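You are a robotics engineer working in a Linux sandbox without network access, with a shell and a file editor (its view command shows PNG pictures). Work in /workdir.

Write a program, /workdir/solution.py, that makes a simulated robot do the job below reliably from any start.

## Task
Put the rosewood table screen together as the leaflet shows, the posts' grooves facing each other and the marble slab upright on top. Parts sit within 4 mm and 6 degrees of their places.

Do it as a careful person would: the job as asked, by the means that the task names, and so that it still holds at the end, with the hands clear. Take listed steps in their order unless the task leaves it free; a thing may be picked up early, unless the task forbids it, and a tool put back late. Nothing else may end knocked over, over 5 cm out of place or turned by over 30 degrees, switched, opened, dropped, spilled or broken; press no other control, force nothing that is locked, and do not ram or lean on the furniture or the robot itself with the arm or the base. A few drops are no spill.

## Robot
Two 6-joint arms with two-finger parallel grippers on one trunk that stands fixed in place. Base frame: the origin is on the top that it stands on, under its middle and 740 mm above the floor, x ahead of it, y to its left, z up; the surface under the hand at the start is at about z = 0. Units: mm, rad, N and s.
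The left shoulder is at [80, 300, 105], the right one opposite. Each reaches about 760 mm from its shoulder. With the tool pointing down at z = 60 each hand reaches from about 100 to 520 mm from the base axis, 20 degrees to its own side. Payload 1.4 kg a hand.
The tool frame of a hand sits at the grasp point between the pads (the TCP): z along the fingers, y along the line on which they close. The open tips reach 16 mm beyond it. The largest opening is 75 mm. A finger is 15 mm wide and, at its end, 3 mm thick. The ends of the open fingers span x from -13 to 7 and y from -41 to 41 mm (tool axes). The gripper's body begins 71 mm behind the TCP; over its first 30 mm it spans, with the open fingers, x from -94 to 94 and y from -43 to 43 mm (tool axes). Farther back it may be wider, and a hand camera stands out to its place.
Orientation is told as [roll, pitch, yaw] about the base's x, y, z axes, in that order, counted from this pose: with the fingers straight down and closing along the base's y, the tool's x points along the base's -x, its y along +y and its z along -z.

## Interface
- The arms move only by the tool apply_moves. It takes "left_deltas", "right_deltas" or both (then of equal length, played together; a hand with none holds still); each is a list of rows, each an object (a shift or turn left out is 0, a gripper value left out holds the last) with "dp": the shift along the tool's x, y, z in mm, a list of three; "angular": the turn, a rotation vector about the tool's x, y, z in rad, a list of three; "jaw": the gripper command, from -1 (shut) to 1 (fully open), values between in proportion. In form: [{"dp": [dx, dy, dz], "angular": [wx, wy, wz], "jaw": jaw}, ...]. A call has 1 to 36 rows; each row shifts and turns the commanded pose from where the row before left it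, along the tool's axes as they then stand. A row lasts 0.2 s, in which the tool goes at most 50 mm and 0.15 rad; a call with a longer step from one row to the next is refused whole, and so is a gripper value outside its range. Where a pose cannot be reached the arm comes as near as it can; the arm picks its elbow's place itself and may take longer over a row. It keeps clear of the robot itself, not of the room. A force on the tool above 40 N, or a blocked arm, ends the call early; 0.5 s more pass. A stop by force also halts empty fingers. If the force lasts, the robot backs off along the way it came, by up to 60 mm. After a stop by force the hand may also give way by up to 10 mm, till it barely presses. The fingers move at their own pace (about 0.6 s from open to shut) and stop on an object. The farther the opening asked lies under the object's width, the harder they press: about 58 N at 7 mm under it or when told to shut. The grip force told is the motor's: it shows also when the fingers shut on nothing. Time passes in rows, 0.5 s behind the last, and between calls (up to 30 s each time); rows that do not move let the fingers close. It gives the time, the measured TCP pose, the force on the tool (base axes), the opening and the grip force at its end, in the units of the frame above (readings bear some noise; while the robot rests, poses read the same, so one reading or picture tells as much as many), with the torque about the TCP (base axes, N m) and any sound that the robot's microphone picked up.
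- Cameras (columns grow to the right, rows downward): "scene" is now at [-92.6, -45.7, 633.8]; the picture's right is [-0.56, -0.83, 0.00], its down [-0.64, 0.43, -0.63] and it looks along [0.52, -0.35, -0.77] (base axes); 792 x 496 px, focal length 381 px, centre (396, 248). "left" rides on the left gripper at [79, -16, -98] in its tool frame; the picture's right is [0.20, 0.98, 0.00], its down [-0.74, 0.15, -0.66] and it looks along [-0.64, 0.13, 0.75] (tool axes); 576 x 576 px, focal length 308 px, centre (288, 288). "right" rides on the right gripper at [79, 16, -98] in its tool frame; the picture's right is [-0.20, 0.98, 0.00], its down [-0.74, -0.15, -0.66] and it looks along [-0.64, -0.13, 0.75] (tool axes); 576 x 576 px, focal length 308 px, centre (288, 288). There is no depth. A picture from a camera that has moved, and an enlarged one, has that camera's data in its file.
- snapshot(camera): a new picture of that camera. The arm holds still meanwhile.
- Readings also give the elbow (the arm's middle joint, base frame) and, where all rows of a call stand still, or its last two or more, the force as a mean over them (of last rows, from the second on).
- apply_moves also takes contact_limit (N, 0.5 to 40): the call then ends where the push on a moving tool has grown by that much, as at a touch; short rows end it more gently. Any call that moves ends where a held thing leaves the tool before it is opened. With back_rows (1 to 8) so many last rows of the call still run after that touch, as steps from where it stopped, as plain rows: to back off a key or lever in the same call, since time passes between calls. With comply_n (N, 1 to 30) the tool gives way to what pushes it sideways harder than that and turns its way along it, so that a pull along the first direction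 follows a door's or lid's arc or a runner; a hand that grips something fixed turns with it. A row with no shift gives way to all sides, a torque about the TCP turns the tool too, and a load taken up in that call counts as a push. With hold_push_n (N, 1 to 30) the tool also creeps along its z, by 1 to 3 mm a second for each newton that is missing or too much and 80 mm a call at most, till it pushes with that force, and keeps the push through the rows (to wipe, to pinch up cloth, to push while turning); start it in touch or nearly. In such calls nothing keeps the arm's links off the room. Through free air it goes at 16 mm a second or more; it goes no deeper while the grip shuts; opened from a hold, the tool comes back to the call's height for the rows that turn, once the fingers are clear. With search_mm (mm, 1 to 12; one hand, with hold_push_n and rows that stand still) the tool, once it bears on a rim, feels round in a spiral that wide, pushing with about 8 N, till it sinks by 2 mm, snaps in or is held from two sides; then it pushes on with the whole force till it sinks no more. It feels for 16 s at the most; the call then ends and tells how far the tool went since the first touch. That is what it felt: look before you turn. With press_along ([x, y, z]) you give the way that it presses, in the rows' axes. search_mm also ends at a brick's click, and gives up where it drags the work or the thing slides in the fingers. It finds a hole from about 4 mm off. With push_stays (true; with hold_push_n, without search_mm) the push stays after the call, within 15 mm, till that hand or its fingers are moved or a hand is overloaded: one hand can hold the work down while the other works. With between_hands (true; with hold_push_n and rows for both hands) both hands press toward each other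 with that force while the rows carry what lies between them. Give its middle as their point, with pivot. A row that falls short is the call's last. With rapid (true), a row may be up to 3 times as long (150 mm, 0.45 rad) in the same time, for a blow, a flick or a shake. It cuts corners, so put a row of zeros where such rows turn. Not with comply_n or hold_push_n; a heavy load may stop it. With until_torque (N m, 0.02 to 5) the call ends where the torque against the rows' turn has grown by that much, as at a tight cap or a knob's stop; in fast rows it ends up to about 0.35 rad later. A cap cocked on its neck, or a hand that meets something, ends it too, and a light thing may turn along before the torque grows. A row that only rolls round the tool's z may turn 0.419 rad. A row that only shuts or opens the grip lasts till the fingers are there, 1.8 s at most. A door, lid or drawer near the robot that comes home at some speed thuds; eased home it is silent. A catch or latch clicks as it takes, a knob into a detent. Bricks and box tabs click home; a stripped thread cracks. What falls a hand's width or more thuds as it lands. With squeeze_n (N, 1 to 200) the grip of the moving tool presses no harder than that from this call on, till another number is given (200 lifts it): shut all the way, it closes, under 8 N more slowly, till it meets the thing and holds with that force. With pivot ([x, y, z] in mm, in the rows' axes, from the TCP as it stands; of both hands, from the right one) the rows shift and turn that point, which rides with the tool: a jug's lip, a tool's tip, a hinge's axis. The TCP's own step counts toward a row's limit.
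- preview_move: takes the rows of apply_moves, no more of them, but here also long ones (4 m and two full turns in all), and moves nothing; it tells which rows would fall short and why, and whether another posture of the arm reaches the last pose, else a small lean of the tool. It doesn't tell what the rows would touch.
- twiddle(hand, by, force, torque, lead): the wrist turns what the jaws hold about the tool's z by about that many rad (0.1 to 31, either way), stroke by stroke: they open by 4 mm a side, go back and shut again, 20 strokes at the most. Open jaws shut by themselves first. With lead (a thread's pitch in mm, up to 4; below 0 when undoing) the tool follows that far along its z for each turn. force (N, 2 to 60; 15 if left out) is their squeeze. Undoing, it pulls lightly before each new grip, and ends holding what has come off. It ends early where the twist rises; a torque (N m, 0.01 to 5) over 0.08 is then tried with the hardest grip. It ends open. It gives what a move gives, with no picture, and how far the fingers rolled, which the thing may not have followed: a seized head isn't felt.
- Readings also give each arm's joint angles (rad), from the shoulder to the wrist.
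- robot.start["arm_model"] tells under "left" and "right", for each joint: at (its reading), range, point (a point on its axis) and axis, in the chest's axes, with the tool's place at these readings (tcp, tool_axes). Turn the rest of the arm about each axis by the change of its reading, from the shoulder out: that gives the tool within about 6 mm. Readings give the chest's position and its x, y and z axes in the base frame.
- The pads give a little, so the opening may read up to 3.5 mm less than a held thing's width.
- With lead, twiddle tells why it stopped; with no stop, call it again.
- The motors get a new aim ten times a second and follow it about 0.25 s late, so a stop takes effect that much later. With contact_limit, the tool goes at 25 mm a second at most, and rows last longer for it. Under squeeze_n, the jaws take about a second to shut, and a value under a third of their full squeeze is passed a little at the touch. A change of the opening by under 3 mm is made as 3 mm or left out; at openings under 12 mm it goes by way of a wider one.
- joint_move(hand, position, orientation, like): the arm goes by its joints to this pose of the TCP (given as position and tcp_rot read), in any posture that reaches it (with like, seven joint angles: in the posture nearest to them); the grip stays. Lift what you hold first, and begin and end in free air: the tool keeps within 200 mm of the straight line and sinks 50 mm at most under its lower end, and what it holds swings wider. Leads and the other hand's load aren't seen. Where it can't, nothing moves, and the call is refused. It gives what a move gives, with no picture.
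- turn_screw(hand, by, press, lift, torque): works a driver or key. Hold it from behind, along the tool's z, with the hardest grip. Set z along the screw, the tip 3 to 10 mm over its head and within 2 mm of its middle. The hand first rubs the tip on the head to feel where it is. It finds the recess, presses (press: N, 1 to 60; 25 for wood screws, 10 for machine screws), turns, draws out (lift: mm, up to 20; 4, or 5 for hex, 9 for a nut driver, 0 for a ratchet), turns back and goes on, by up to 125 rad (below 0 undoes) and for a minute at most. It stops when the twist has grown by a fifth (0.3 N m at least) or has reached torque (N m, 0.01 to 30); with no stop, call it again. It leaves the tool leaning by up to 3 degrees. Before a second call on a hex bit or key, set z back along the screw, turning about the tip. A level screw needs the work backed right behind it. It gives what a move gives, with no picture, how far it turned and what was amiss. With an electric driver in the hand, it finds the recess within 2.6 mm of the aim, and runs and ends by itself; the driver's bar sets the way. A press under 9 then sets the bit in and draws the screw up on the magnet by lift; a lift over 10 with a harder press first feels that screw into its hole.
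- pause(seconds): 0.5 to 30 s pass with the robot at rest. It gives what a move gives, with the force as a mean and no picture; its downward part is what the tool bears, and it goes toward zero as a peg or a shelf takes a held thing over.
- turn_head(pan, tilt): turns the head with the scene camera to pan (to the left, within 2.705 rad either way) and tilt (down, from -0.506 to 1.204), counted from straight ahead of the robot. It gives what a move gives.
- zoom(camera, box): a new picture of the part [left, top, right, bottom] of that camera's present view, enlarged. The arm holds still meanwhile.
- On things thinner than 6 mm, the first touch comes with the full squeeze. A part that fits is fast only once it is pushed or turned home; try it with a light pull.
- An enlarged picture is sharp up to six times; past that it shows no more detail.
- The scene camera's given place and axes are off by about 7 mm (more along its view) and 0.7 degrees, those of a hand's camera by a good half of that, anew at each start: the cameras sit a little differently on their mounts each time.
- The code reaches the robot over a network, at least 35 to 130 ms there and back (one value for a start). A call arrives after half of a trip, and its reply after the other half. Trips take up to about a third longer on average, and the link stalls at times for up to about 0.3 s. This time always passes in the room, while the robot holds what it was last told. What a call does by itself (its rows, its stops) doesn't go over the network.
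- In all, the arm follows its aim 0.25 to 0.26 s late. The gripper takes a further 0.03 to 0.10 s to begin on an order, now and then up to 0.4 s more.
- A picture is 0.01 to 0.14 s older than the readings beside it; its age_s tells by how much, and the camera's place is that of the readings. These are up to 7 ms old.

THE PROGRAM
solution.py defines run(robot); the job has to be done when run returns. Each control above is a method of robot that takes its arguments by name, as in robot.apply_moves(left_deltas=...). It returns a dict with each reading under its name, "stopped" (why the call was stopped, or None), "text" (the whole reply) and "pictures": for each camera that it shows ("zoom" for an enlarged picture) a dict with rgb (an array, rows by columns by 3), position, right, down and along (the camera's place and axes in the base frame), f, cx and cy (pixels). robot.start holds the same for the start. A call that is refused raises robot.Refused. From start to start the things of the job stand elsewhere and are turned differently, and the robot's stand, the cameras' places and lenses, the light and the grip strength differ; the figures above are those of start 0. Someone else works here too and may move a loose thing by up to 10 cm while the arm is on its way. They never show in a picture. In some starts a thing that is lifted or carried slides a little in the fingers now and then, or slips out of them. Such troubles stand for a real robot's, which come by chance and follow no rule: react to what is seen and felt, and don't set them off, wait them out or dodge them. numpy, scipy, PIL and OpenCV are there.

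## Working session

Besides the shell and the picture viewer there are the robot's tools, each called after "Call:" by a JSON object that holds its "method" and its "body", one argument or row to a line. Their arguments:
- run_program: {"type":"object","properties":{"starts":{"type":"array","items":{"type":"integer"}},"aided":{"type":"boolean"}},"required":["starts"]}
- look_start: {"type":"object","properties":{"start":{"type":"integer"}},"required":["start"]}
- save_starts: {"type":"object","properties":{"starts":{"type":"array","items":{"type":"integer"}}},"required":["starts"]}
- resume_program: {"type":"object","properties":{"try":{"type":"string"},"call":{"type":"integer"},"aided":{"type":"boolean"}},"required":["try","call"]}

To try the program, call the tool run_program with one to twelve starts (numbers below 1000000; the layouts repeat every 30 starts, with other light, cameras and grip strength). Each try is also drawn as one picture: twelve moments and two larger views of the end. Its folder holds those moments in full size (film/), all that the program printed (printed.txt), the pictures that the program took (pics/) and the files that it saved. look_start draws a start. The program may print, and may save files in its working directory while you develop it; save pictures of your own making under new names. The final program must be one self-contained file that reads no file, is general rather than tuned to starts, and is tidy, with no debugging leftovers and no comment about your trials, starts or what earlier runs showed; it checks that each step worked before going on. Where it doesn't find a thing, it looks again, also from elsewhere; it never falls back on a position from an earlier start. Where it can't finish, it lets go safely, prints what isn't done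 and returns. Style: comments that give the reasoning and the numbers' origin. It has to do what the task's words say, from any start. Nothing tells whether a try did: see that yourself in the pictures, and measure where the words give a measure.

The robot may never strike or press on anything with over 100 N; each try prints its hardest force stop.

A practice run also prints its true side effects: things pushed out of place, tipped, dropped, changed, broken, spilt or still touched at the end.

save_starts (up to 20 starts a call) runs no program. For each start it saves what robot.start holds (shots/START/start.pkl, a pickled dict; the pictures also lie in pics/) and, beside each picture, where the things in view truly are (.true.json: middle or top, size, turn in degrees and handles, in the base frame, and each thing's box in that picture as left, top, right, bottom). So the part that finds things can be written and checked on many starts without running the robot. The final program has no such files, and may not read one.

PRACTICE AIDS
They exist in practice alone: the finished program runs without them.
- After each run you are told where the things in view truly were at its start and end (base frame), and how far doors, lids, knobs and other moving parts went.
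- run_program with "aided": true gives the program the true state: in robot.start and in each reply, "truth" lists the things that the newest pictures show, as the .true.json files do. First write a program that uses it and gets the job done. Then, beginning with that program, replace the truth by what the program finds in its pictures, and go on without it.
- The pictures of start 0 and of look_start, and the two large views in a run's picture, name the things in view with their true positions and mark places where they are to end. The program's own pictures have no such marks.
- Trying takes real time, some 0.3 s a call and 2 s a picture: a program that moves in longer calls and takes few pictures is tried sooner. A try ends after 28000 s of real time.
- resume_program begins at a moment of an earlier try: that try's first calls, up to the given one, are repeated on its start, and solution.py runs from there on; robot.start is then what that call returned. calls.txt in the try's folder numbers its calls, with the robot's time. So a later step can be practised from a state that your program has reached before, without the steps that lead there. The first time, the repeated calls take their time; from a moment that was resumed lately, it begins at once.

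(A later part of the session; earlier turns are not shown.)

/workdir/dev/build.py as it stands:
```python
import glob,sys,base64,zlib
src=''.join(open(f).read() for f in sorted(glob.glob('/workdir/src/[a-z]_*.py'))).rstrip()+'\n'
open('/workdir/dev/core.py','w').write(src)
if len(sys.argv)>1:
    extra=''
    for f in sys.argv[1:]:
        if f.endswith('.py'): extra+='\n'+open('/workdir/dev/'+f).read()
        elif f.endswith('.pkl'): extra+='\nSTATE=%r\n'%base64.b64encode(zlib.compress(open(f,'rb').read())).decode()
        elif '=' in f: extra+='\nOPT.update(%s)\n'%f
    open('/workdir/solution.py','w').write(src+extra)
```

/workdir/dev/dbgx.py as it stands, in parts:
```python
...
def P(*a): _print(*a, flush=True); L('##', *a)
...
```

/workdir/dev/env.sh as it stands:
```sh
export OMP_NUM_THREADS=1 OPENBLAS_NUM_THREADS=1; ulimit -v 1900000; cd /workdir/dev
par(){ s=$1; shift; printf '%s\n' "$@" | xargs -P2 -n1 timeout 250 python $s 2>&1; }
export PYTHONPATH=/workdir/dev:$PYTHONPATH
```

Call:
{"method": "resume_program", "body": {
  "try": "028_start70",
  "call": 474
}}

```text
start 70: the program ran to its end; ended at 703 s after 6 calls; force stops 0; side effects: screen bracket1 is still touched; picture: runs/033_start70/film.png
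truly, at the start (base frame, mm): screen stand middle [274.0, -70.0, 14.0], turned -143.0 degrees; grooved post middle [154.0, -277.0, 9.0], turned 82.0 degrees; grooved post middle [254.0, -309.0, 9.0], turned 113.0 degrees; carved bracket middle [245.0, 257.0, 46.0], turned 152.0 degrees; carved bracket middle [226.0, 222.0, 46.0], turned 152.0 degrees; carved bracket middle [207.0, 187.0, 46.0], turned 152.0 degrees; carved bracket middle [188.0, 152.0, 46.0], turned 152.0 degrees; carved panel middle [259.0, 182.0, 25.0], turned -118.0 degrees; cross rail middle [15.0, -136.0, 8.0], turned 9.0 degrees; marble slab middle [300.0, 160.0, 89.0], turned -118.0 degrees; small block middle [338.0, 360.0, 11.0], turned -76.0 degrees; small block middle [328.0, 425.0, 11.0], turned 10.0 degrees; small block middle [256.0, 389.0, 11.0], turned -99.0 degrees; slotted holder middle [256.0, 184.0, 11.0], turned -118.0 degrees; leaflet middle [543.0, -117.0, 133.0], turned -84.0 degrees; large cap block middle [363.0, 510.0, 18.0], turned -82.0 degrees
truly, at the end (base frame, mm): screen stand middle [227.0, -50.0, 14.0], turned -89.0 degrees; grooved post middle [228.0, -128.0, 82.0], turned 91.0 degrees; grooved post middle [226.0, 25.0, 82.0], turned -89.0 degrees; carved bracket middle [245.0, 257.0, 46.0], turned 152.0 degrees; carved bracket middle [199.0, 39.0, 78.0], turned 179.0 degrees; carved bracket middle [272.0, -66.0, 4.0], turned -1.0 degrees; carved bracket middle [199.0, -128.0, 53.0], turned -179.0 degrees; carved panel middle [259.0, 182.0, 25.0], turned -118.0 degrees; cross rail middle [15.0, -136.0, 8.0], turned 9.0 degrees; marble slab middle [300.0, 160.0, 89.0], turned -118.0 degrees; slotted holder middle [256.0, 184.0, 11.0], turned -118.0 degrees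; small block middle [188.0, 389.0, 11.0], turned -102.0 degrees; small block middle [256.0, 389.0, 11.0], turned -99.0 degrees; leaflet middle [543.0, -117.0, 133.0], turned -84.0 degrees; small block middle [256.0, 457.0, 11.0], turned -87.0 degrees
(0, 0, -2) every row is in reach
(-2, 0, 0) every row is in reach
(0, -2, 0) every row is in reach
left_position: [183.5, 26.9, 99.7]
left_tcp_rot: [-0.01, -1.003, -0.007]
left_ft_force: [0.0, 2.8, 0.6]
left_wrist_torque: [0.03, -0.01, 0.03]
left_gripper_width: 7.0
left_gripper_force: 49.7
left_joint angles: [1.546, 0.01, 0.0, 2.079, 0.983, 2.574, 1.494]
left_elbow: [61.1, 276.9, 369.0]
left joints allow a turn about the tool's z of: [1.92, 0.0]
```

```bash
cd /workdir; python -c "
import cv2,glob
a=cv2.imread(sorted(glob.glob('runs/033*/a.png'))[-1]);cv2.imwrite('/tmp/a.png',(255*(a/255.)**.55).astype('uint8'))"
```

```text
(no output)
```

View /tmp/a.png

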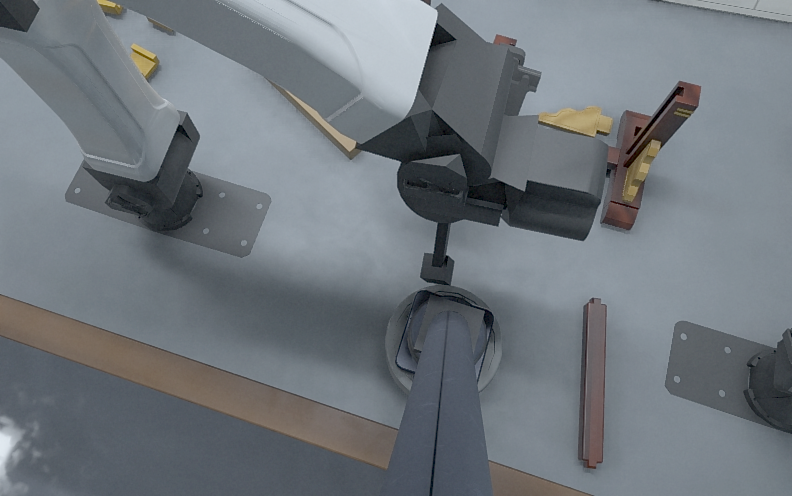

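```bash
cd /workdir/dev; . ./env.sh; cat > x3.py <<'E'

def run(robot):
    def show():
        r = robot.snapshot(camera='left'); 
        for t in r['truth']:
            if any(k in str(t) for k in ('bracket', 'stand', 'post')): P(str(t)[:170])
        return r
    r = show(); cv2.imwrite('a.png', r['pictures']['left']['rgb'][..., ::-1])
    P(robot.start['left_position'], robot.start['left_tcp_rot'])
    robot.apply_moves(left_deltas=[{'jaw': -0.5}]); r = robot.pause(seconds=1); P(r['left_position'], r['left_tcp_rot']); show()
E
cat dbg.py x3.py > dbgx.py; python build.py dbgx.py
```

```text
(no output)
```

Call:
{"method": "resume_program", "body": {
  "try": "028_start70",
  "call": 457,
  "aided": true
}}

```text
start 70: the program ran to its end; ended at 669 s after 4 calls; force stops 0; side effects: screen bracket1 is still touched; picture: runs/034_start70/film.png
truly, at the start (base frame, mm): screen stand middle [274.0, -70.0, 14.0], turned -143.0 degrees; grooved post middle [154.0, -277.0, 9.0], turned 82.0 degrees; grooved post middle [254.0, -309.0, 9.0], turned 113.0 degrees; carved bracket middle [245.0, 257.0, 46.0], turned 152.0 degrees; carved bracket middle [226.0, 222.0, 46.0], turned 152.0 degrees; carved bracket middle [207.0, 187.0, 46.0], turned 152.0 degrees; carved bracket middle [188.0, 152.0, 46.0], turned 152.0 degrees; carved panel middle [259.0, 182.0, 25.0], turned -118.0 degrees; cross rail middle [15.0, -136.0, 8.0], turned 9.0 degrees; marble slab middle [300.0, 160.0, 89.0], turned -118.0 degrees; small block middle [338.0, 360.0, 11.0], turned -76.0 degrees; small block middle [328.0, 425.0, 11.0], turned 10.0 degrees; small block middle [256.0, 389.0, 11.0], turned -99.0 degrees; slotted holder middle [256.0, 184.0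, 11.0], turned -118.0 degrees; leaflet middle [543.0, -117.0, 133.0], turned -84.0 degrees; large cap block middle [363.0, 510.0, 18.0], turned -82.0 degrees
truly, at the end (base frame, mm): screen stand middle [237.0, -43.0, 14.0], turned -90.0 degrees; grooved post middle [237.0, -121.0, 82.0], turned 90.0 degrees; grooved post middle [236.0, 34.0, 82.0], turned -90.0 degrees; carved bracket middle [208.0, 35.0, 66.0], turned -177.0 degrees; carved bracket middle [272.0, -73.0, 18.0], turned -2.0 degrees; carved bracket middle [208.0, -122.0, 53.0], turned 179.0 degrees; carved panel middle [259.0, 182.0, 25.0], turned -118.0 degrees; cross rail middle [15.0, -136.0, 8.0], turned 9.0 degrees; marble slab middle [300.0, 160.0, 89.0], turned -118.0 degrees; slotted holder middle [256.0, 184.0, 11.0], turned -118.0 degrees; small block middle [188.0, 389.0, 11.0], turned -102.0 degrees; leaflet middle [543.0, -117.0, 133.0], turned -84.0 degrees
{'name': 'screen stand', 'centre': [237.0, -43.0, 14.0], 'size': [184.0, 128.0, 28.0], 'yaw': -90.0, 'tilt': 0, 'foot_top_z': [0.0, 28.0]}
{'name': 'grooved post', 'centre': [237.0, -121.0, 82.0], 'size': [18.0, 20.0, 143.0], 'yaw': 90.0, 'tilt': 0, 'foot_top_z': [10.0, 153.0]}
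{'name': 'grooved post', 'centre': [237.0, 34.0, 82.0], 'size': [18.0, 20.0, 143.0], 'yaw': -90.0, 'tilt': 1, 'foot_top_z': [10.0, 153.0]}
{'name': 'carved bracket', 'centre': [208.0, 31.0, 67.0], 'size': [36.0, 8.0, 77.0], 'yaw': 180.0, 'tilt': 1, 'foot_top_z': [28.0, 105.0]}
{'name': 'carved bracket', 'centre': [272.0, -73.0, 18.0], 'size': [36.0, 8.0, 77.0], 'yaw': -2.0, 'tilt': 112, 'foot_top_z': [0.0, 37.0]}
{'name': 'carved bracket', 'centre': [208.0, -122.0, 53.0], 'size': [36.0, 8.0, 77.0], 'yaw': 179.0, 'tilt': 0, 'foot_top_z': [14.0, 91.0]}
[192.9, 21.0, 88.2] [-0.084, -1.014, 0.061]
[192.4, 21.4, 82.9] [-0.089, -1.009, 0.063]
{'name': 'screen stand', 'centre': [237.0, -43.0, 14.0], 'size': [184.0, 128.0, 28.0], 'yaw': -90.0, 'tilt': 0, 'foot_top_z': [0.0, 28.0]}
{'name': 'grooved post', 'centre': [237.0, -121.0, 82.0], 'size': [18.0, 20.0, 143.0], 'yaw': 90.0, 'tilt': 0, 'foot_top_z': [10.0, 153.0]}
{'name': 'grooved post', 'centre': [236.0, 34.0, 82.0], 'size': [18.0, 20.0, 143.0], 'yaw': -90.0, 'tilt': 0, 'foot_top_z': [10.0, 153.0]}
{'name': 'carved bracket', 'centre': [208.0, 35.0, 66.0], 'size': [36.0, 8.0, 77.0], 'yaw': -177.0, 'tilt': 6, 'foot_top_z': [27.0, 105.0]}
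{'name': 'carved bracket', 'centre': [272.0, -73.0, 18.0], 'size': [36.0, 8.0, 77.0], 'yaw': -2.0, 'tilt': 112, 'foot_top_z': [0.0, 37.0]}
{'name': 'carved bracket', 'centre': [208.0, -122.0, 53.0], 'size': [36.0, 8.0, 77.0], 'yaw': 179.0, 'tilt': 0, 'foot_top_z': [14.0, 91.0]}
```

```bash
cd /workdir/dev; . ./env.sh; cat x_stiff.py; cat rubs.py | head -30; grep -h "## rub" ../runs/02[5-8]*/log.txt | sed -E 's/ +/ /g; s/\[ /[/g' | awk '{print}' | cut -c1-70 | head -70
```

```text
import pickle
def run(robot):
    belief = Belief(); arms = {s: Arm(robot, belief, s) for s in SIDES}
    out = []; side = 'right'; arm = arms[side]
    arm.swing(arm.joints() - [0, 0.3, 0, 0, 0, 0]); arm.set_opening(0)
    def go(goal, step, tag):
        rows = []
        for aim in straight(arm.aim, goal, step, 0.1):
            m, arm.aim = untwist(inverse(arm.aim) @ aim), aim
            rows.append({'dp': m[:3].tolist(), 'angular': m[3:].tolist()})
        r = robot.apply_moves(right_deltas=rows); arm.note(r)
        out.append(dict(tag=tag, aim=NOMINAL[side].joints(goal), q=arm.joints().copy(), F=r['right_ft_force'], T=r['right_wrist_torque'], pose=arm.reading(r), goal=goal, stop=r['stopped']))
    for k, (x, y, R) in enumerate(((330, -330, leaning(0, 0)), (350, -330, leaning(0, 45)), (330, -330, leaning(70, 30)), (350, -520, leaning(-40, 40)))):
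        arm.swing(NOMINAL[side].joints(shift(x, y, 150) @ R)); go(shift(x, y, 45) @ R, 10, None)
        for z in (30, 20, 10, 0, -10, -20, -30, -20, -10, 0, 10, 20, 30): go(shift(x, y, z) @ R, 3, k)
        go(shift(x, y, 150) @ R, 10, None)
    pickle.dump(out, open('stiff.pkl', 'wb'))
import glob,re,sys
for f in sorted(glob.glob(f'/workdir/runs/{sys.argv[1]}/log.txt')):
    out=[];cur=None
    for l in open(f):
        m=re.search(r'plan\(\d+s\) (\w+):(\w) -> (\S+).*tilt (\d+)',l)
        if m: cur=[m[1][0]+m[1][-1]+('' if m[3][0]!='(' else '>')+'/'+m[4]]; out.append(cur)
        m=re.search(r'## (rub|peck) \S+ \[(.*?)\] -> \[(.*?)\]',l)
        if m and cur:
            a=float(m[2].split()[2]);b=float(m[3].split()[2])
            if len(cur)==1 or cur[-1][-1] in '!T' or abs(float(cur[-1].split(':')[-1])+a)>0.15: cur.append(f'{-a:.1f}:{-b:.1f}')
            else: cur.append(f'{-b:.1f}')
        if 'does not go' in l and cur: cur.append('!')
        if 'Trouble' in l and cur: cur.append('T')
    print(f.split('/')[-2][1:],' | '.join(' '.join(c) for c in out if '>' not in c[0] or len(c)>1))
[267] ## rub 1.6 [-1.7 -1.2 -3.7] -> [3.7 6.5 5.9]
[324] ## rub 1.6 [-1.6 6.2 -13.7] -> [4.2 -10.4 -2.8]
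[114] ## rub 1.6 [-4.2 -0.2 -5.7] -> [12.9 0.9 8.5]
[216] ## rub 1.6 [-0. 0.9 -3.1] -> [2.9 2.3 2.1]
[169] ## rub 1.6 [-2.2 -2.8 -8.7] -> [3.3 4.2 -2.9]
[210] ## rub 1.6 [-0.7 1.5 -3.1] -> [3.8 7.3 3.3]
[505] ## rub 1.9 [-2. -0.6 -14.1] -> [-1.9 0.4 -14.8]
[506] ## rub 2.9 [-1.9 0.4 -14.8] -> [-0.1 -0.7 -16.2]
[508] ## rub 3.9 [-0.1 -0.7 -16.2] -> [1.8 -2.1 -14.8]
[206] ## rub 1.6 [-0.1 -0.7 -3.1] -> [0.1 0.4 -2.7]
[208] ## rub 1.6 [-0.3 -1.2 -10. ] -> [-0.2 0.8 -10.1]
[209] ## rub 2.4 [-0.2 0.8 -10.1] -> [1. 5. -5.8]
[210] ## rub 3.2 [1. 5. -5.8] -> [4.9 5.1 0.9]
[331] ## rub 1.6 [0.4 1.7 -5.3] -> [1.5 -9.1 6. ]
[512] ## rub 3.0 [-5. -2.8 -4.9] -> [-2.7 -0.4 -4.9]
[514] ## rub 3.0 [-0.8 1.8 -4.9] -> [-1.4 -0.2 -3.9]
[516] ## rub 3.0 [-2.2 -5.1 -3.9] -> [-1.3 1. -3.1]
[518] ## rub 3.9 [1.6 3.1 -3.1] -> [-2.7 0.6 -2.5]
[520] ## rub 3.0 [-9.1 1.1 -13.4] -> [6.2 -0.2 -5.2]
[522] ## rub 3.0 [5.1 2.5 -5.2] -> [2.7 -0.5 -2.8]
[524] ## rub 3.0 [1.9 -5.5 -2.8] -> [1.4 0.3 -2.4]
[526] ## rub 2.0 [-12.9 -0.5 -17.7] -> [0.3 -2.4 -18.6]
[527] ## rub 3.0 [0.3 -2.4 -18.6] -> [1.5 -3.2 -18.3]
[529] ## rub 3.9 [1.5 -3.2 -18.3] -> [2.9 -2.1 -17.7]
[115] ## rub 1.6 [-4.5 0.2 -5.3] -> [10.5 -5.2 7.4]
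[220] ## rub 1.6 [-0.7 -0.3 -3.9] -> [5.6 2.7 0.3]
[323] ## rub 1.6 [0.1 0.5 -4.2] -> [-3. -3.2 0.4]
[101] ## rub 1.6 [-0.3 -2.7 -3.7] -> [4.9 11. 10.3]
[174] ## rub 1.6 [-1.3 -1.2 -5.5] -> [6.1 5.6 3.3]
[234] ## rub 1.6 [-0.6 0.1 -3.7] -> [6.7 -2.4 5.7]
[187] ## rub 1.6 [-1.5 -0.3 -3.4] -> [8.3 3.7 7.2]
[190] ## rub 1.6 [-3.9 -1.6 -8.2] -> [3.5 1.3 -3.3]
[373] ## rub 1.6 [0.5 0.8 -4. ] -> [6.3 -1.3 3.1]
[375] ## rub 1.6 [3.2 -0.8 -5. ] -> [5.6 -2.9 -4.5]
[438] ## rub 1.6 [0.1 -0.8 -10.6] -> [-1.5 0.7 -11.3]
[439] ## rub 2.4 [-1.5 0.7 -11.3] -> [-1.5 1.3 -11.3]
[440] ## rub 3.2 [-1.5 1.3 -11.3] -> [-2.5 1.6 -11.4]
[442] ## rub 2.4 [1. 1.7 -11.4] -> [-2.2 2.2 -11.5]
[444] ## rub 2.4 [-7.2 -1.4 -11.6] -> [-1.4 0.7 -11.3]
[446] ## rub 2.4 [-1.5 7.7 -11.3] -> [-1.1 1.2 -11.2]
[448] ## rub 2.4 [3. -6.7 -11.2] -> [-1.2 1.2 -11.3]
[450] ## rub 2.4 [-1.3 10.2 -11.3] -> [-2.2 1.8 -11. ]
[452] ## rub 2.4 [-9.2 -2.8 -11. ] -> [-1.1 2.6 -6.6]
[454] ## rub 2.4 [9.9 2.8 -6.6] -> [0.5 2.3 -10.8]
[470] ## rub 1.6 [0.1 -0.3 -10.7] -> [-0.8 0.5 -11.3]
[471] ## rub 2.4 [-0.8 0.5 -11.3] -> [-1.3 1.2 -11.4]
[472] ## rub 3.2 [-1.3 1.2 -11.4] -> [-2.8 1.8 -11.2]
[474] ## rub 2.4 [0.7 2.1 -11.2] -> [-0.8 0.6 -11.3]
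[476] ## rub 2.4 [-5.5 -3.2 -11.3] -> [-0.7 0.3 -11.1]
[478] ## rub 2.4 [-1.2 7.3 -11.1] -> [-1. 1.7 -11.2]
[480] ## rub 2.4 [3.5 -6. -11.2] -> [-0.3 0.5 -11.6]
[482] ## rub 2.4 [-0.9 9.5 -11.6] -> [-0.3 1.8 -11.4]
[484] ## rub 2.4 [-7. -3.2 -11.4] -> [-0.2 1.9 -5.9]
[486] ## rub 2.4 [10.8 2.7 -5.9] -> [3.4 3.2 -1. ]
[488] ## rub 1.6 [3.7 2.2 -8.4] -> [3.5 3.2 -8.7]
[489] ## rub 2.4 [3.5 3.2 -8.7] -> [2.9 3. -8.5]
[490] ## rub 3.2 [2.9 3. -8.5] -> [1.9 3. -8.6]
[129] ## rub 1.6 [-0.6 -6.1 -10.4] -> [6.4 10.1 2.7]
[131] ## rub 1.6 [-0.1 -3. -7.2] -> [1.5 4.1 -2.5]
[168] ## rub 1.6 [0.7 -0.9 -3. ] -> [3.4 9.5 6.5]
[226] ## rub 1.6 [-2.6 2.9 -5.3] -> [-1.5 -0.3 -5. ]
[227] ## rub 2.4 [-1.5 -0.3 -5. ] -> [-2.1 -1.2 -5.2]
[228] ## rub 3.2 [-2.1 -1.2 -5.2] -> [-3.2 -1.1 -5.3]
[230] ## rub 2.4 [-3.4 2.4 -5.3] -> [-1.7 -2.2 -5.4]
[232] ## rub 2.4 [2.1 -7. -5.4] -> [-2.5 -2.9 -5.2]
[234] ## rub 2.4 [-9.5 -3.4 -5.2] -> [3.3 -10.2 4.6]
[236] ## rub 1.6 [-2.4 3. -5.5] -> [-0.8 -4.1 -3. ]
[270] ## rub 1.6 [0.6 1.9 -3.3] -> [4.4 -8. 7.2]
[339] ## rub 1.6 [0.1 -0.4 -3.2] -> [2.8 5.5 7.9]
[408] ## rub 1.6 [-0.9 -2. -4.8] -> [2.4 3.8 2.1]
```

```bash
cd /workdir/dev; . ./env.sh; python build.py dbg.py maxtroubles=3; wc -c ../src/*.py; cat ../src/j_job.py
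```

```text
  9719 ../src/a_geometry.py
  5600 ../src/b_parts.py
  7372 ../src/c_body.py
  9474 ../src/d_belief.py
 18667 ../src/e_vision.py
  5262 ../src/f_grasps.py
 32374 ../src/g_plan.py
  8021 ../src/h_arm.py
 16139 ../src/i_eyes.py
 24299 ../src/j_job.py
136927 total
# ---------------------------------------------------------------------------------------------
# The job
# ---------------------------------------------------------------------------------------------

PRACTICE_VIEWS = 6
PUSH = 2.5             # N; enough to overcome the joints' friction and slide down a chamfer
# Where a part that has landed on a rim is tried, and how widely it is rubbed there: (x, y, radius).
# A chamfer catches it from 1.5 mm off.  For a bar, x is the way that frees it from a post's top.
PEG_TRIES = ((0, 0, 1.6), (0, 0, 2.4), (0, 0, 3.2), (-3.5, 0, 2.4), (1.5, 3.5, 2.4), (1.5, -3.5, 2.4),
             (-2.5, 4.5, 2.4), (-2.5, -4.5, 2.4), (4.5, 0, 2.4), (-6.5, 0, 2.4))
BAR_TRIES = ((0, 0, 3), (1.5, 2.5, 3), (1.5, -2.5, 3), (4, 0, 4), (2, 5, 3), (2, -5, 3), (6.5, 0, 5), (9, 0, 5))
# A bar has under 1 mm of play lengthwise, so it goes in one end first: slanted, and moved aside
# so that the shoulder is clear of the post while the tenon is still over the groove.
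SLANT, ASIDE = 3.5 * DEG, 2.2
LEAN = spread([0.15, 0.15, 0.05], np.array([0.7, 0.7, 1.2]))    # of a post in its mortise
# Of the 4 mm and 6 degrees that the task allows, the rest is for the error of measuring.
SEATED, TRUE, SQUARE = 3.5, 2.5, 4.5 * DEG    # the slab is set true twice before less will do
MOST_STEPS, MOST_TROUBLES = 45, 12

# A place for a part: its pose in the parent's frame, how far above that it is let go, and the
# ways from there into free air for the laden hand and for the open one.
Spot = namedtuple('Spot', 'parent pose drop laden_way open_way')
# A stretch of the way down: poses of the hand, the leading point in the tool frame, how far that
# point may be left above its goal, and the (shift, sways) to be tried if it is left higher.
Stage = namedtuple('Stage', 'way point allowed tries')


class Job:
    def __init__(self, robot):
        self.robot, self.belief = robot, Belief()
        self.arms = {side: Arm(robot, self.belief, side) for side in SIDES}
        self.eyes = Eyes(robot, self.belief, self.arms)
        self.room = self.working = None
        self.practised, self.failed = set(), []
        self.steps = self.stand_moves = self.truings = self.troubles = 0

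    # ----- Getting about

    def space(self, side):
        return self.room.space(side, bodies_of(self.belief.scene()))

    def skin(self, side):
        """The hand as it is now, with what it holds."""
        held = [apply(self.belief.local[name], shape_of(name).skin) for name in self.belief.family(side)[1:]]
        return np.vstack([hand_skin(side, round(self.arms[side].opening())), *held])

    def go(self, side, q):
        for _ in range(3):
            if self.arms[side].travel(self.space(side), q, self.skin(side), (ROOMY, 12.0, 6.0)):
                return
            self.arms[side].rear()
        raise Trouble(f'the {side} arm finds no free way')

    def use(self, side):
        """Only one arm is out at a time."""
        if self.working not in (None, side):
            self.go(self.working, self.room.parked[self.working])
        self.working = side

    def wake(self):
        """Draw both arms in, out of the head camera's way."""
        parked, reach = {}, []
        for side, arm in self.arms.items():
            start = arm.joints()
            parked[side] = np.r_[start[0], PARKED[1:]]
            reach += [apply(pose, body.corners) for q in (start, parked[side])
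                      for body, pose in NOMINAL[side].bodies(q, WIDEST)]
            # Up first: the hand may start right behind the slab.
            arm.swing([start - [0, 0.3, 0, 0, 0, 0], parked[side]])
            self.eyes.mount(side)
        self.room = Room(self.belief, parked, np.vstack(reach))

    def withdraw(self):
        """From wherever the working arm is: set down what it holds, back out and draw it in."""
        if self.working is None:
            return
        side, belief = self.working, self.belief
        arm = self.arms[side]
        for name in belief.family(side)[1:]:
            if arm.opening() > 3.0:
                self.set_down(arm)
            self.eyes.forget(name)
        belief.load[side] = NO_LOAD
        if arm.squeezing:
            arm.set_opening(min(arm.opening() + 12, WIDEST))
        self.back_out(arm)
        self.use(None)

    def set_down(self, arm):
        """Lower the hand until it or its load meets something: straight down, or else by the shoulder."""
        space, skin, drops = self.space(arm.side), self.skin(arm.side), np.arange(0, 400, 2.0)
        plumb = space.arm.joints(shift(z=-drops) @ arm.pose())
        for way in (plumb, arm.joints() + np.outer(drops / 400, [0, 1, 0, 0, 0, 0])):
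            way = way[:(slack(way) > 0).argmin() or None]
            free = space.clear(apply(space.arm.tool(way), skin), 0.5)
            if not free.all():
                return arm.follow(way[:free.argmin() + 1:2])

    def back_out(self, arm):
        space, skin = self.space(arm.side), self.skin(arm.side)
        for _ in range(4):
            if space.clear(apply(arm.pose(), skin), ROOMY):
                return
            way = space.way_out(arm.pose(), skin)
            if way is not None:
                return arm.line(along(way, arm.pose()), 5.0)
            arm.rear()

    # ----- Finding things

    def take_stock(self):
        """Check what is known and find what is missing: with the head's camera, then with a hand's."""
        if self.belief.parent.get('slab') == 'stand':
            self.belief.loosen('slab', self.eyes.freedoms('slab')[0])
            self.measure_posts('slab')
        self.eyes.review()
        self.eyes.survey()
        if 'stand' in self.belief.parent or 'holder' in self.belief.parent:
            self.room.widen(self.belief.scene())
            self.look_round()
        if self.eyes.lacking():
            raise Trouble(f"not found: {', '.join(self.eyes.lacking())}")
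        self.room.widen(self.belief.scene())

    def look_round(self):
        """Look into the head camera's blind spots, beginning near the things that are known."""
        table = np.mgrid[0:600:30, -630:631:30, 5:6].reshape(3, -1).T.astype(float)
        table = table[inside(self.room.limits, table)]
        middle = self.belief.pose('stand' if 'stand' in self.belief.parent else 'holder')[:3, 3]
        worth = np.exp(-np.linalg.norm(table - middle, axis=1) / 200) * (0.1 + self.eyes.hidden(table))
        for _ in range(6):
            if not self.eyes.lacking():
                return
            options = []
            for side in SIDES:
                q = self.free_postures(side)
                merit = self.eyes.in_sight(side, q, table) @ worth
                options.append((merit.max(), side, q[np.argsort(-merit)]))
            _, side, q = max(options, key=lambda option: option[0])
            self.peek(side, q)
            worth[self.eyes.in_sight(side, self.arms[side].joints()[None], table)[0]] *= 0.25

    def free_postures(self, side):
        """Random postures with the hand pointing down and so clear that the arm's errors do not matter."""
        random, space, found = np.random.default_rng(self.troubles), self.space(side), []
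        for _ in range(15):
            q = random.uniform(JOINT_LOW + 0.2, JOINT_HIGH - 0.2, (10000, 6))
            tools = NOMINAL[side].tool(q)
            q = q[(tools[:, 2, 2] < -0.4) & (np.abs(tools[:, 2, 3] - 180) < 80)
                  & (np.abs(NOMINAL[side].joints(tools) - q).max(1) < 1e-6)]
            found.append(q[space.fits(q, hand_skin(side, WIDEST)[::9], 45.0)])
        return np.vstack(found)

    def peek(self, side, postures):
        """Look from the first of the postures that the arm can get to."""
        self.use(side)
        space = self.space(side)
        if any(self.arms[side].travel(space, q, hand_skin(side, WIDEST), (35.0, ROOMY)) for q in postures[:20]):
            self.eyes.glance(side)

    def practise(self, side):
        """Look at the stand or the holder from very different postures, to learn the arm's errors."""
        q = self.free_postures(side)
        marks = np.array([self.belief.pose(name)[:3, 3] + 20 * UP for name in ('stand', 'holder')])
        q = q[self.eyes.in_sight(side, q, marks).any(1)]
        chosen = [WORKING_POSTURE]
        for _ in range(min(PRACTICE_VIEWS, len(q))):
            chosen.append(q[np.min([np.linalg.norm(q - other, axis=1) for other in chosen], 0).argmax()])
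        del chosen[0]
        while chosen:
            here = self.arms[side].joints()
            nearest = chosen.pop(np.argmin([np.linalg.norm(here - other) for other in chosen]))
            self.peek(side, q[np.argsort(np.linalg.norm(q - nearest, axis=1))])
        self.practised.add(side)

    def must_see(self, side, names, extras=()):
        """Look with the hand's camera; what is not there, nor for the head's camera, is lost."""
        for name, seen in self.eyes.look(side, [*extras, *names]).items():
            if seen is False and name in names and not self.eyes.look('scene', [name])[name]:
                if self.belief.parent[name] != side:
                    self.eyes.forget(name)
                raise Trouble(f'the {name} is not where it was')

    # ----- Handling

    def grip(self, move, spot):
        name, side, grasp = move[:3]
        arm, belief = self.arms[side], self.belief
        names = [spot.parent, name] if spot.parent else [name]
        on_part, way = inverse(belief.pose(name)) @ move.hand, spot.open_way

        def hand(back=0.0):
            return shift(*back * unit(way[0])) @ belief.pose(name) @ on_part

        arm.set_opening(grasp.opening)
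        self.go(side, arm.joints_for(along(way, hand())[-1]))
        self.must_see(side, names)
        arm.line([*along(way, hand())[-2::-1], hand(22.0)], 10.0)
        self.must_see(side, names)
        arm.settle(hand(RUN_UP), way[0], 1.2)
        arm.line(hand())
        if np.linalg.norm(arm.miss(hand())) > 2.0:
            arm.learn(hand())
            arm.line(hand())
            if np.linalg.norm(arm.miss(hand())) > 6.0:
                raise Trouble(f'the hand does not get to the {name}')
        arm.set_opening(0.0)
        if not holds(arm, grasp):
            raise Trouble(f'the grip on the {name} is {arm.opening():.0f} mm wide')
        belief.hand_over(name, side, grasp.pose)

    def lift(self, move, spot):
        """Take the held part straight up out of the spot, and on into free air."""
        name, side = move[:2]
        arm, belief = self.arms[side], self.belief
        belief.load[side] = WEIGHTS[kind_of(name)], belief.local[name][:3] @ [*shape_of(name).centre, 1]
        entry = entry_of(name, belief.pose(spot.parent) @ spot.pose, spot.parent == 'stand')
        start, way = arm.pose(), belief.pose(name)[:3, Z] if spot.parent == 'holder' else UP    # it may lean there
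        lifted = shift(*way * (max(entry[2, 3] - belief.pose(name)[2, 3], 0) + 3)) @ start
        arm.line([start, lifted])
        if spot.parent == 'stand' and any(self.eyes.has_risen(camera, 'stand') for camera in (side, 'scene')):
            arm.line(start)
            self.let_go(move, spot)
            raise Trouble(f'the {name} sticks in the stand')
        arm.line(along(spot.laden_way, lifted), 8.0)
        self.must_see(side, [name])

    def rub(self, arm, hand, point, hop, sways):
        """Rub a part that has stopped short, with a light push straight down.

        The `sways` are three twists about the point, in the base's axes; the first two go round
        in an ellipse.  Friction would hold the part back, so it gets to a new place by a `hop`.
        """
        here = shift(z=-arm.miss(hand, point)[2]) @ hand
        if hop:
            arm.line([shift(z=6) @ arm.pose(), shift(z=6) @ here, here])
        angles, middle = np.linspace(0, 3 * np.pi, 16), shift(*here[:3] @ [*point, 1])
        ease = np.minimum(1, np.minimum(angles, angles[::-1]) / 1.5)
        motions = (ease * [np.cos(angles), np.sin(angles), np.sin(angles * 5 / 3)]).T @ sways
        arm.line([middle @ twist(motion) @ inverse(middle) @ here for motion in motions], CREEP, PUSH, point)

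    def lower(self, arm, stages):
        """Creep down through the stages, until the part stops short and no try helps."""
        aside = np.eye(4)
        for way, point, allowed, tries in stages:
            arm.line(aside @ way)
            first, tries = aside, list(tries)
            while -arm.miss(aside @ way[-1], point)[2] > allowed:
                if not tries:
                    return
                step, sways = tries.pop(0)
                aside = shift(*step) @ first
                self.rub(arm, aside @ way[-1], point, step.any(), sways)

    def way_down(self, name, spot):
        """The hand's pose over a spot and the stages from there, as things are now believed to be."""
        belief, depth = self.belief, depth_of(name, spot)
        goal, held = belief.pose(spot.parent) @ spot.pose, belief.local[name]
        hand, (lengthwise, across, _) = goal @ inverse(held), goal[:3, :3].T
        foot = apply(inverse(hand), np.r_[goal[:2, 3], apply(goal, shape_of(name).corners)[:, 2].min()][None])[0]
        over, none = shift(z=depth + HOVER) @ hand, np.zeros(3)
        if spot.parent is None:
            if kind_of(name) == 'bracket':
                # Its weight is near the straight edge.  Let go with a lean of 6 degrees that way it
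                # falls, but so it does on the rebound from a lean of 1 degree the other way.
                hand = goal @ turn(Y, 2 * DEG) @ inverse(held)
            return shift(z=HOVER) @ hand, descent(hand, foot, 0.0)
        if spot.parent == 'holder' or name not in BARS:
            tries = [(x * lengthwise + y * across, radius * np.diag([1, 1, 0, 0, 0, 1.3 * DEG])[[0, 1, 5]])
                     for x, y, radius in PEG_TRIES]
            mouth = Stage([shift(z=depth - 5.5) @ hand], foot, 3.0, tries)
            return over, [mouth, *descent(hand, foot, depth - 5.5, tries[:3])]
        # The posts may lean a little, so the bar is lined up with the mouths of their grooves.
        ends = np.array([(inverse(goal) @ belief.pose(post) @ [POST_X - GROOVE_X, 0, POST_LENGTH, 1])[:2]
                         for post in self.posts()])
        span = ends[0] - ends[1]
        mouths = goal @ shift(*ends.mean(0), depth) @ turn(Z, np.arctan(span[1] / span[0]))
        near = np.sign(inverse(held)[0, 0])    # the end on the camera's side goes first
        aside, rise = near * (ASIDE + max(GROOVE_X - abs(span[0]) / 2, 0)), TENON_X * SLANT
        over, first, home, second = (mouths @ shift(x, 0, z) @ turn(Y, near * SLANT) @ inverse(held) for x, z in (
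            (-aside, rise + HOVER), (-aside, rise - 5), (aside, rise - 5), (aside, -rise - 5)))
        stages = [Stage(way, held[:3] @ [end * TENON_X, 0, 0, 1], 2.8,
                        [(y * across - x * end * lengthwise, np.outer([0, radius, 0], [*across, *none]))
                         for x, y, radius in BAR_TRIES]) for way, end in (([first], near), ([home, second], -near))]
        # In the grooves it can only bind, like a drawer; then it is rocked.
        rocks = [(none, size * np.array([[*across, *none], [*none, *across * DEG], [*none, *lengthwise * DEG / 2]]))
                 for size in (2.0, 3.0, 4.0)]
        stages.append(Stage([mouths @ shift(z=-18) @ inverse(held)], foot, 5.0, rocks))
        # Near the seat that would only push the posts aside.
        *high, last = descent(shift(z=spot.drop) @ hand, foot, depth - 18 - spot.drop, rocks)
        return over, [*stages, *high[:-1], high[-1]._replace(tries=()), last._replace(tries=())]

    def posts(self):
        return [name for name in self.belief.family('stand') if kind_of(name) == 'post']

    def measure_posts(self, *names):
        """Whatever has touched the posts may have tipped or righted them."""
        for seat, post in self.progress()[0].items():
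            if post in self.posts():
                self.belief.put(post, 'stand', SEATS[seat], LEAN)
        self.eyes.look('scene', [*names, *self.posts(), 'stand'])

    def put(self, move, spot):
        """Carry the held part to a spot and let it down; tells whether it went home."""
        name, side = move[:2]
        arm, belief = self.arms[side], self.belief
        names = [name, spot.parent] if spot.parent else [name]
        posts = self.posts() if spot.parent == 'stand' and kind_of(name) in BARS else []
        if posts:
            self.measure_posts()

        def entry():
            pose = entry_of(name, belief.pose(spot.parent) @ spot.pose, spot.parent == 'stand')
            return pose @ inverse(belief.local[name])

        def line_up():
            over, stages = self.way_down(name, spot)
            arm.settle(over, UP, 1.0 if spot.parent else 2.0, stages[0].point)

        self.go(side, arm.joints_for(along(spot.laden_way, entry())[-1]))
        self.must_see(side, names, posts)
        arm.line([*along(spot.laden_way, entry())[-2::-1], shift(z=6) @ entry()], 8.0)
        if spot.parent or kind_of(name) == 'bracket':
            self.must_see(side, names, posts)
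            line_up()
            # The hand's camera judges distance along its view poorly; the head's looks across it.
            self.eyes.look('scene', names)
        self.must_see(side, names, posts)
        line_up()
        self.lower(arm, self.way_down(name, spot)[1])
        # Once it is well in, it is let go even if it binds: it sinks by itself, or can be pressed later.
        height = (belief.pose(name) - belief.pose(spot.parent) @ spot.pose)[2, 3]
        return height < max(depth_of(name, spot) - (14.0 if posts else 7.5), 4.0)

    def let_go(self, move, spot):
        name, side, grasp = move[:3]
        arm, belief = self.arms[side], self.belief
        belief.load[side], end = NO_LOAD, arm.pose()
        arm.line(end)    # takes the push off
        belief.put(name, spot.parent, spot.pose, spread(0.2, 0.2))
        belief.loosen(name, 0.1 * self.eyes.freedoms(name)[0])
        arm.set_opening(grasp.opening)
        arm.line(shift(*20 * unit(spot.open_way[0])) @ end)
        arm.line(along(spot.open_way, end), 8.0)
        self.must_see(side, [spot.parent, name] if spot.parent else [name])

    def carry(self, move, source, target):
        """Take the held part to the target; if it will not go in, back to where it came from."""
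        arm, at = self.arms[move.side], source
        for spot in (target, target, source):
            try:
                if at:
                    self.lift(move, at)
                else:
                    self.back_out(arm)
                at = None
                if spot.parent in (None, *self.belief.parent):
                    at = spot
                    if self.put(move, spot):
                        break
                    print(f'The {move.name} does not go home.')
            except Trouble as trouble:
                if not holds(arm, move.grasp):
                    raise
                print(f'Trouble: {trouble}.')
                at = None
        else:
            raise Trouble(f'the {move.name} can be put nowhere')
        self.let_go(move, spot)
        if spot is source:
            raise Trouble(f'the {move.name} had to be put back')

    def true_up(self, move, target):
        """Slide the slab over its seat, which takes rail and posts along, and press it down."""
        self.truings += 1
        stages = self.way_down('slab', target)[1]
        self.arms[move.side].line(stages[-1].way)
        self.lower(self.arms[move.side], [stages[-1]._replace(tries=stages[2].tries)])
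        self.let_go(move, target)

    def drag(self, move, target):
        """Slide the stand with its parts to the target."""
        arm, belief = self.arms[move.side], self.belief
        start = belief.pose('stand')
        way = np.concatenate([start[None], straight(start, target.pose, 20, 0.1)]) @ inverse(belief.local['stand'])
        try:
            arm.line(np.concatenate([shift(z=1) @ way, way[-1:]]), 6.0)
        finally:
            pose = belief.pose('stand')
            pose = shift(*pose[:2, 3]) @ turn(Z, np.arctan2(pose[1, 0], pose[0, 0]))
            belief.put('stand', None, pose, on_table('stand', pose, 4, 3))
        self.let_go(move, target._replace(pose=pose))

    # ----- The whole

    def progress(self):
        """Which part stands in which seat, and which of these seats are done."""
        standing, filled, parts = {}, set(), self.belief.family('stand')[1:]
        for name in parts:
            pose, kind = self.belief.local[name], kind_of(name)
            seat = min((seat for seat in SEATS if kind_of(seat) == kind), key=lambda seat: gap(SEATS[seat], pose)[0])
            standing[seat] = name
            middle, near = shift(*shape_of(name).centre), TRUE if kind == 'slab' and self.truings < 2 else SEATED
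            home = any(np.less(gap(SEATS[seat] @ symmetry @ middle, pose @ middle), (near, SQUARE)).all()
                       for symmetry in SYMMETRIES[kind])
            # The slab cannot be home without the panel, the rail and the posts being so.
            if home or kind in ('post', 'panel', 'rail') and 'panel' in parts:
                filled.add(seat)
        return standing, filled

    def undone(self):
        return [seat for seat in SEATS if seat not in self.progress()[1]]

    def step(self):
        """Plan the next move from what is believed now, and make it."""
        belief, (standing, filled) = self.belief, self.progress()
        self.steps += 1
        move = Planner(self.room, belief.scene(), standing, filled, self.failed).next_move(self.stand_moves < 4)
        if move is None:
            raise Trouble('no way is found to go on')
        self.use(move.side)
        if move.side not in self.practised:
            return self.practise(move.side)
        origin, parent = belief.parent[move.name], 'stand' if move.seat else None
        source = Spot(origin, inverse(belief.pose(origin)) @ move.hand @ inverse(move.grasp.pose), 0, *move.ways[1::-1])
        target = Spot(parent, inverse(belief.pose(parent)) @ move.goal, move.drop, *move.ways[2:])
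        self.stand_moves += move.name == 'stand'
        # A grasp that has led to trouble costs more the next time, and so do those like it.
        self.failed.append((move.name, move.side, move.grasp))
        self.grip(move, source)
        if move.name == 'stand' and standing:
            self.drag(move, target)
        elif move.name == 'slab' and origin == 'stand':
            self.true_up(move, target)
        else:
            self.carry(move, source, target)
        self.failed.pop()

    def work(self):
        """Step by step; after any trouble, and at the end, draw back and see how things stand."""
        while self.troubles < MOST_TROUBLES:
            try:
                self.withdraw()
                self.take_stock()
                if not self.undone() or self.steps >= MOST_STEPS:
                    return
                while self.undone() and self.steps < MOST_STEPS:
                    self.step()
            except (Trouble, self.robot.Refused) as trouble:
                self.troubles += 1
                print(f'Trouble: {trouble}.')


def along(way, pose):
    """The pose moved to each corner of a way."""
    return shift(*way.T) @ pose


def depth_of(name, spot):
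    """How far a part goes into a spot."""
    return {None: 0.0, 'holder': SLOT_DEPTH, 'stand': TRAVEL.get(kind_of(name))}[spot.parent]


def descent(hand, point, height, tries=()):
    """Stages from this height down to a pose of the hand, and a little beyond.

    The arm is so soft that an aim even a whole stage below a touch presses with under 10 N.
    """
    heights = np.linspace(height, -2.5, int(max(height + 2.5, 0) / 15) + 2)[1:]
    return [Stage([shift(z=z) @ hand], point, 5.0, tries) for z in heights]


def holds(arm, grasp):
    """The pads give by up to 3.5 mm."""
    return -3.5 < arm.opening() - grasp.width < 2.0


def run(robot):
    job = Job(robot)
    try:
        job.wake()
        job.work()
        job.withdraw()
    except Trouble as trouble:
        print(f'Trouble: {trouble}.')
    print(f"Not done: {', '.join(job.undone())}." if job.undone() else 'The screen is put together.')
```

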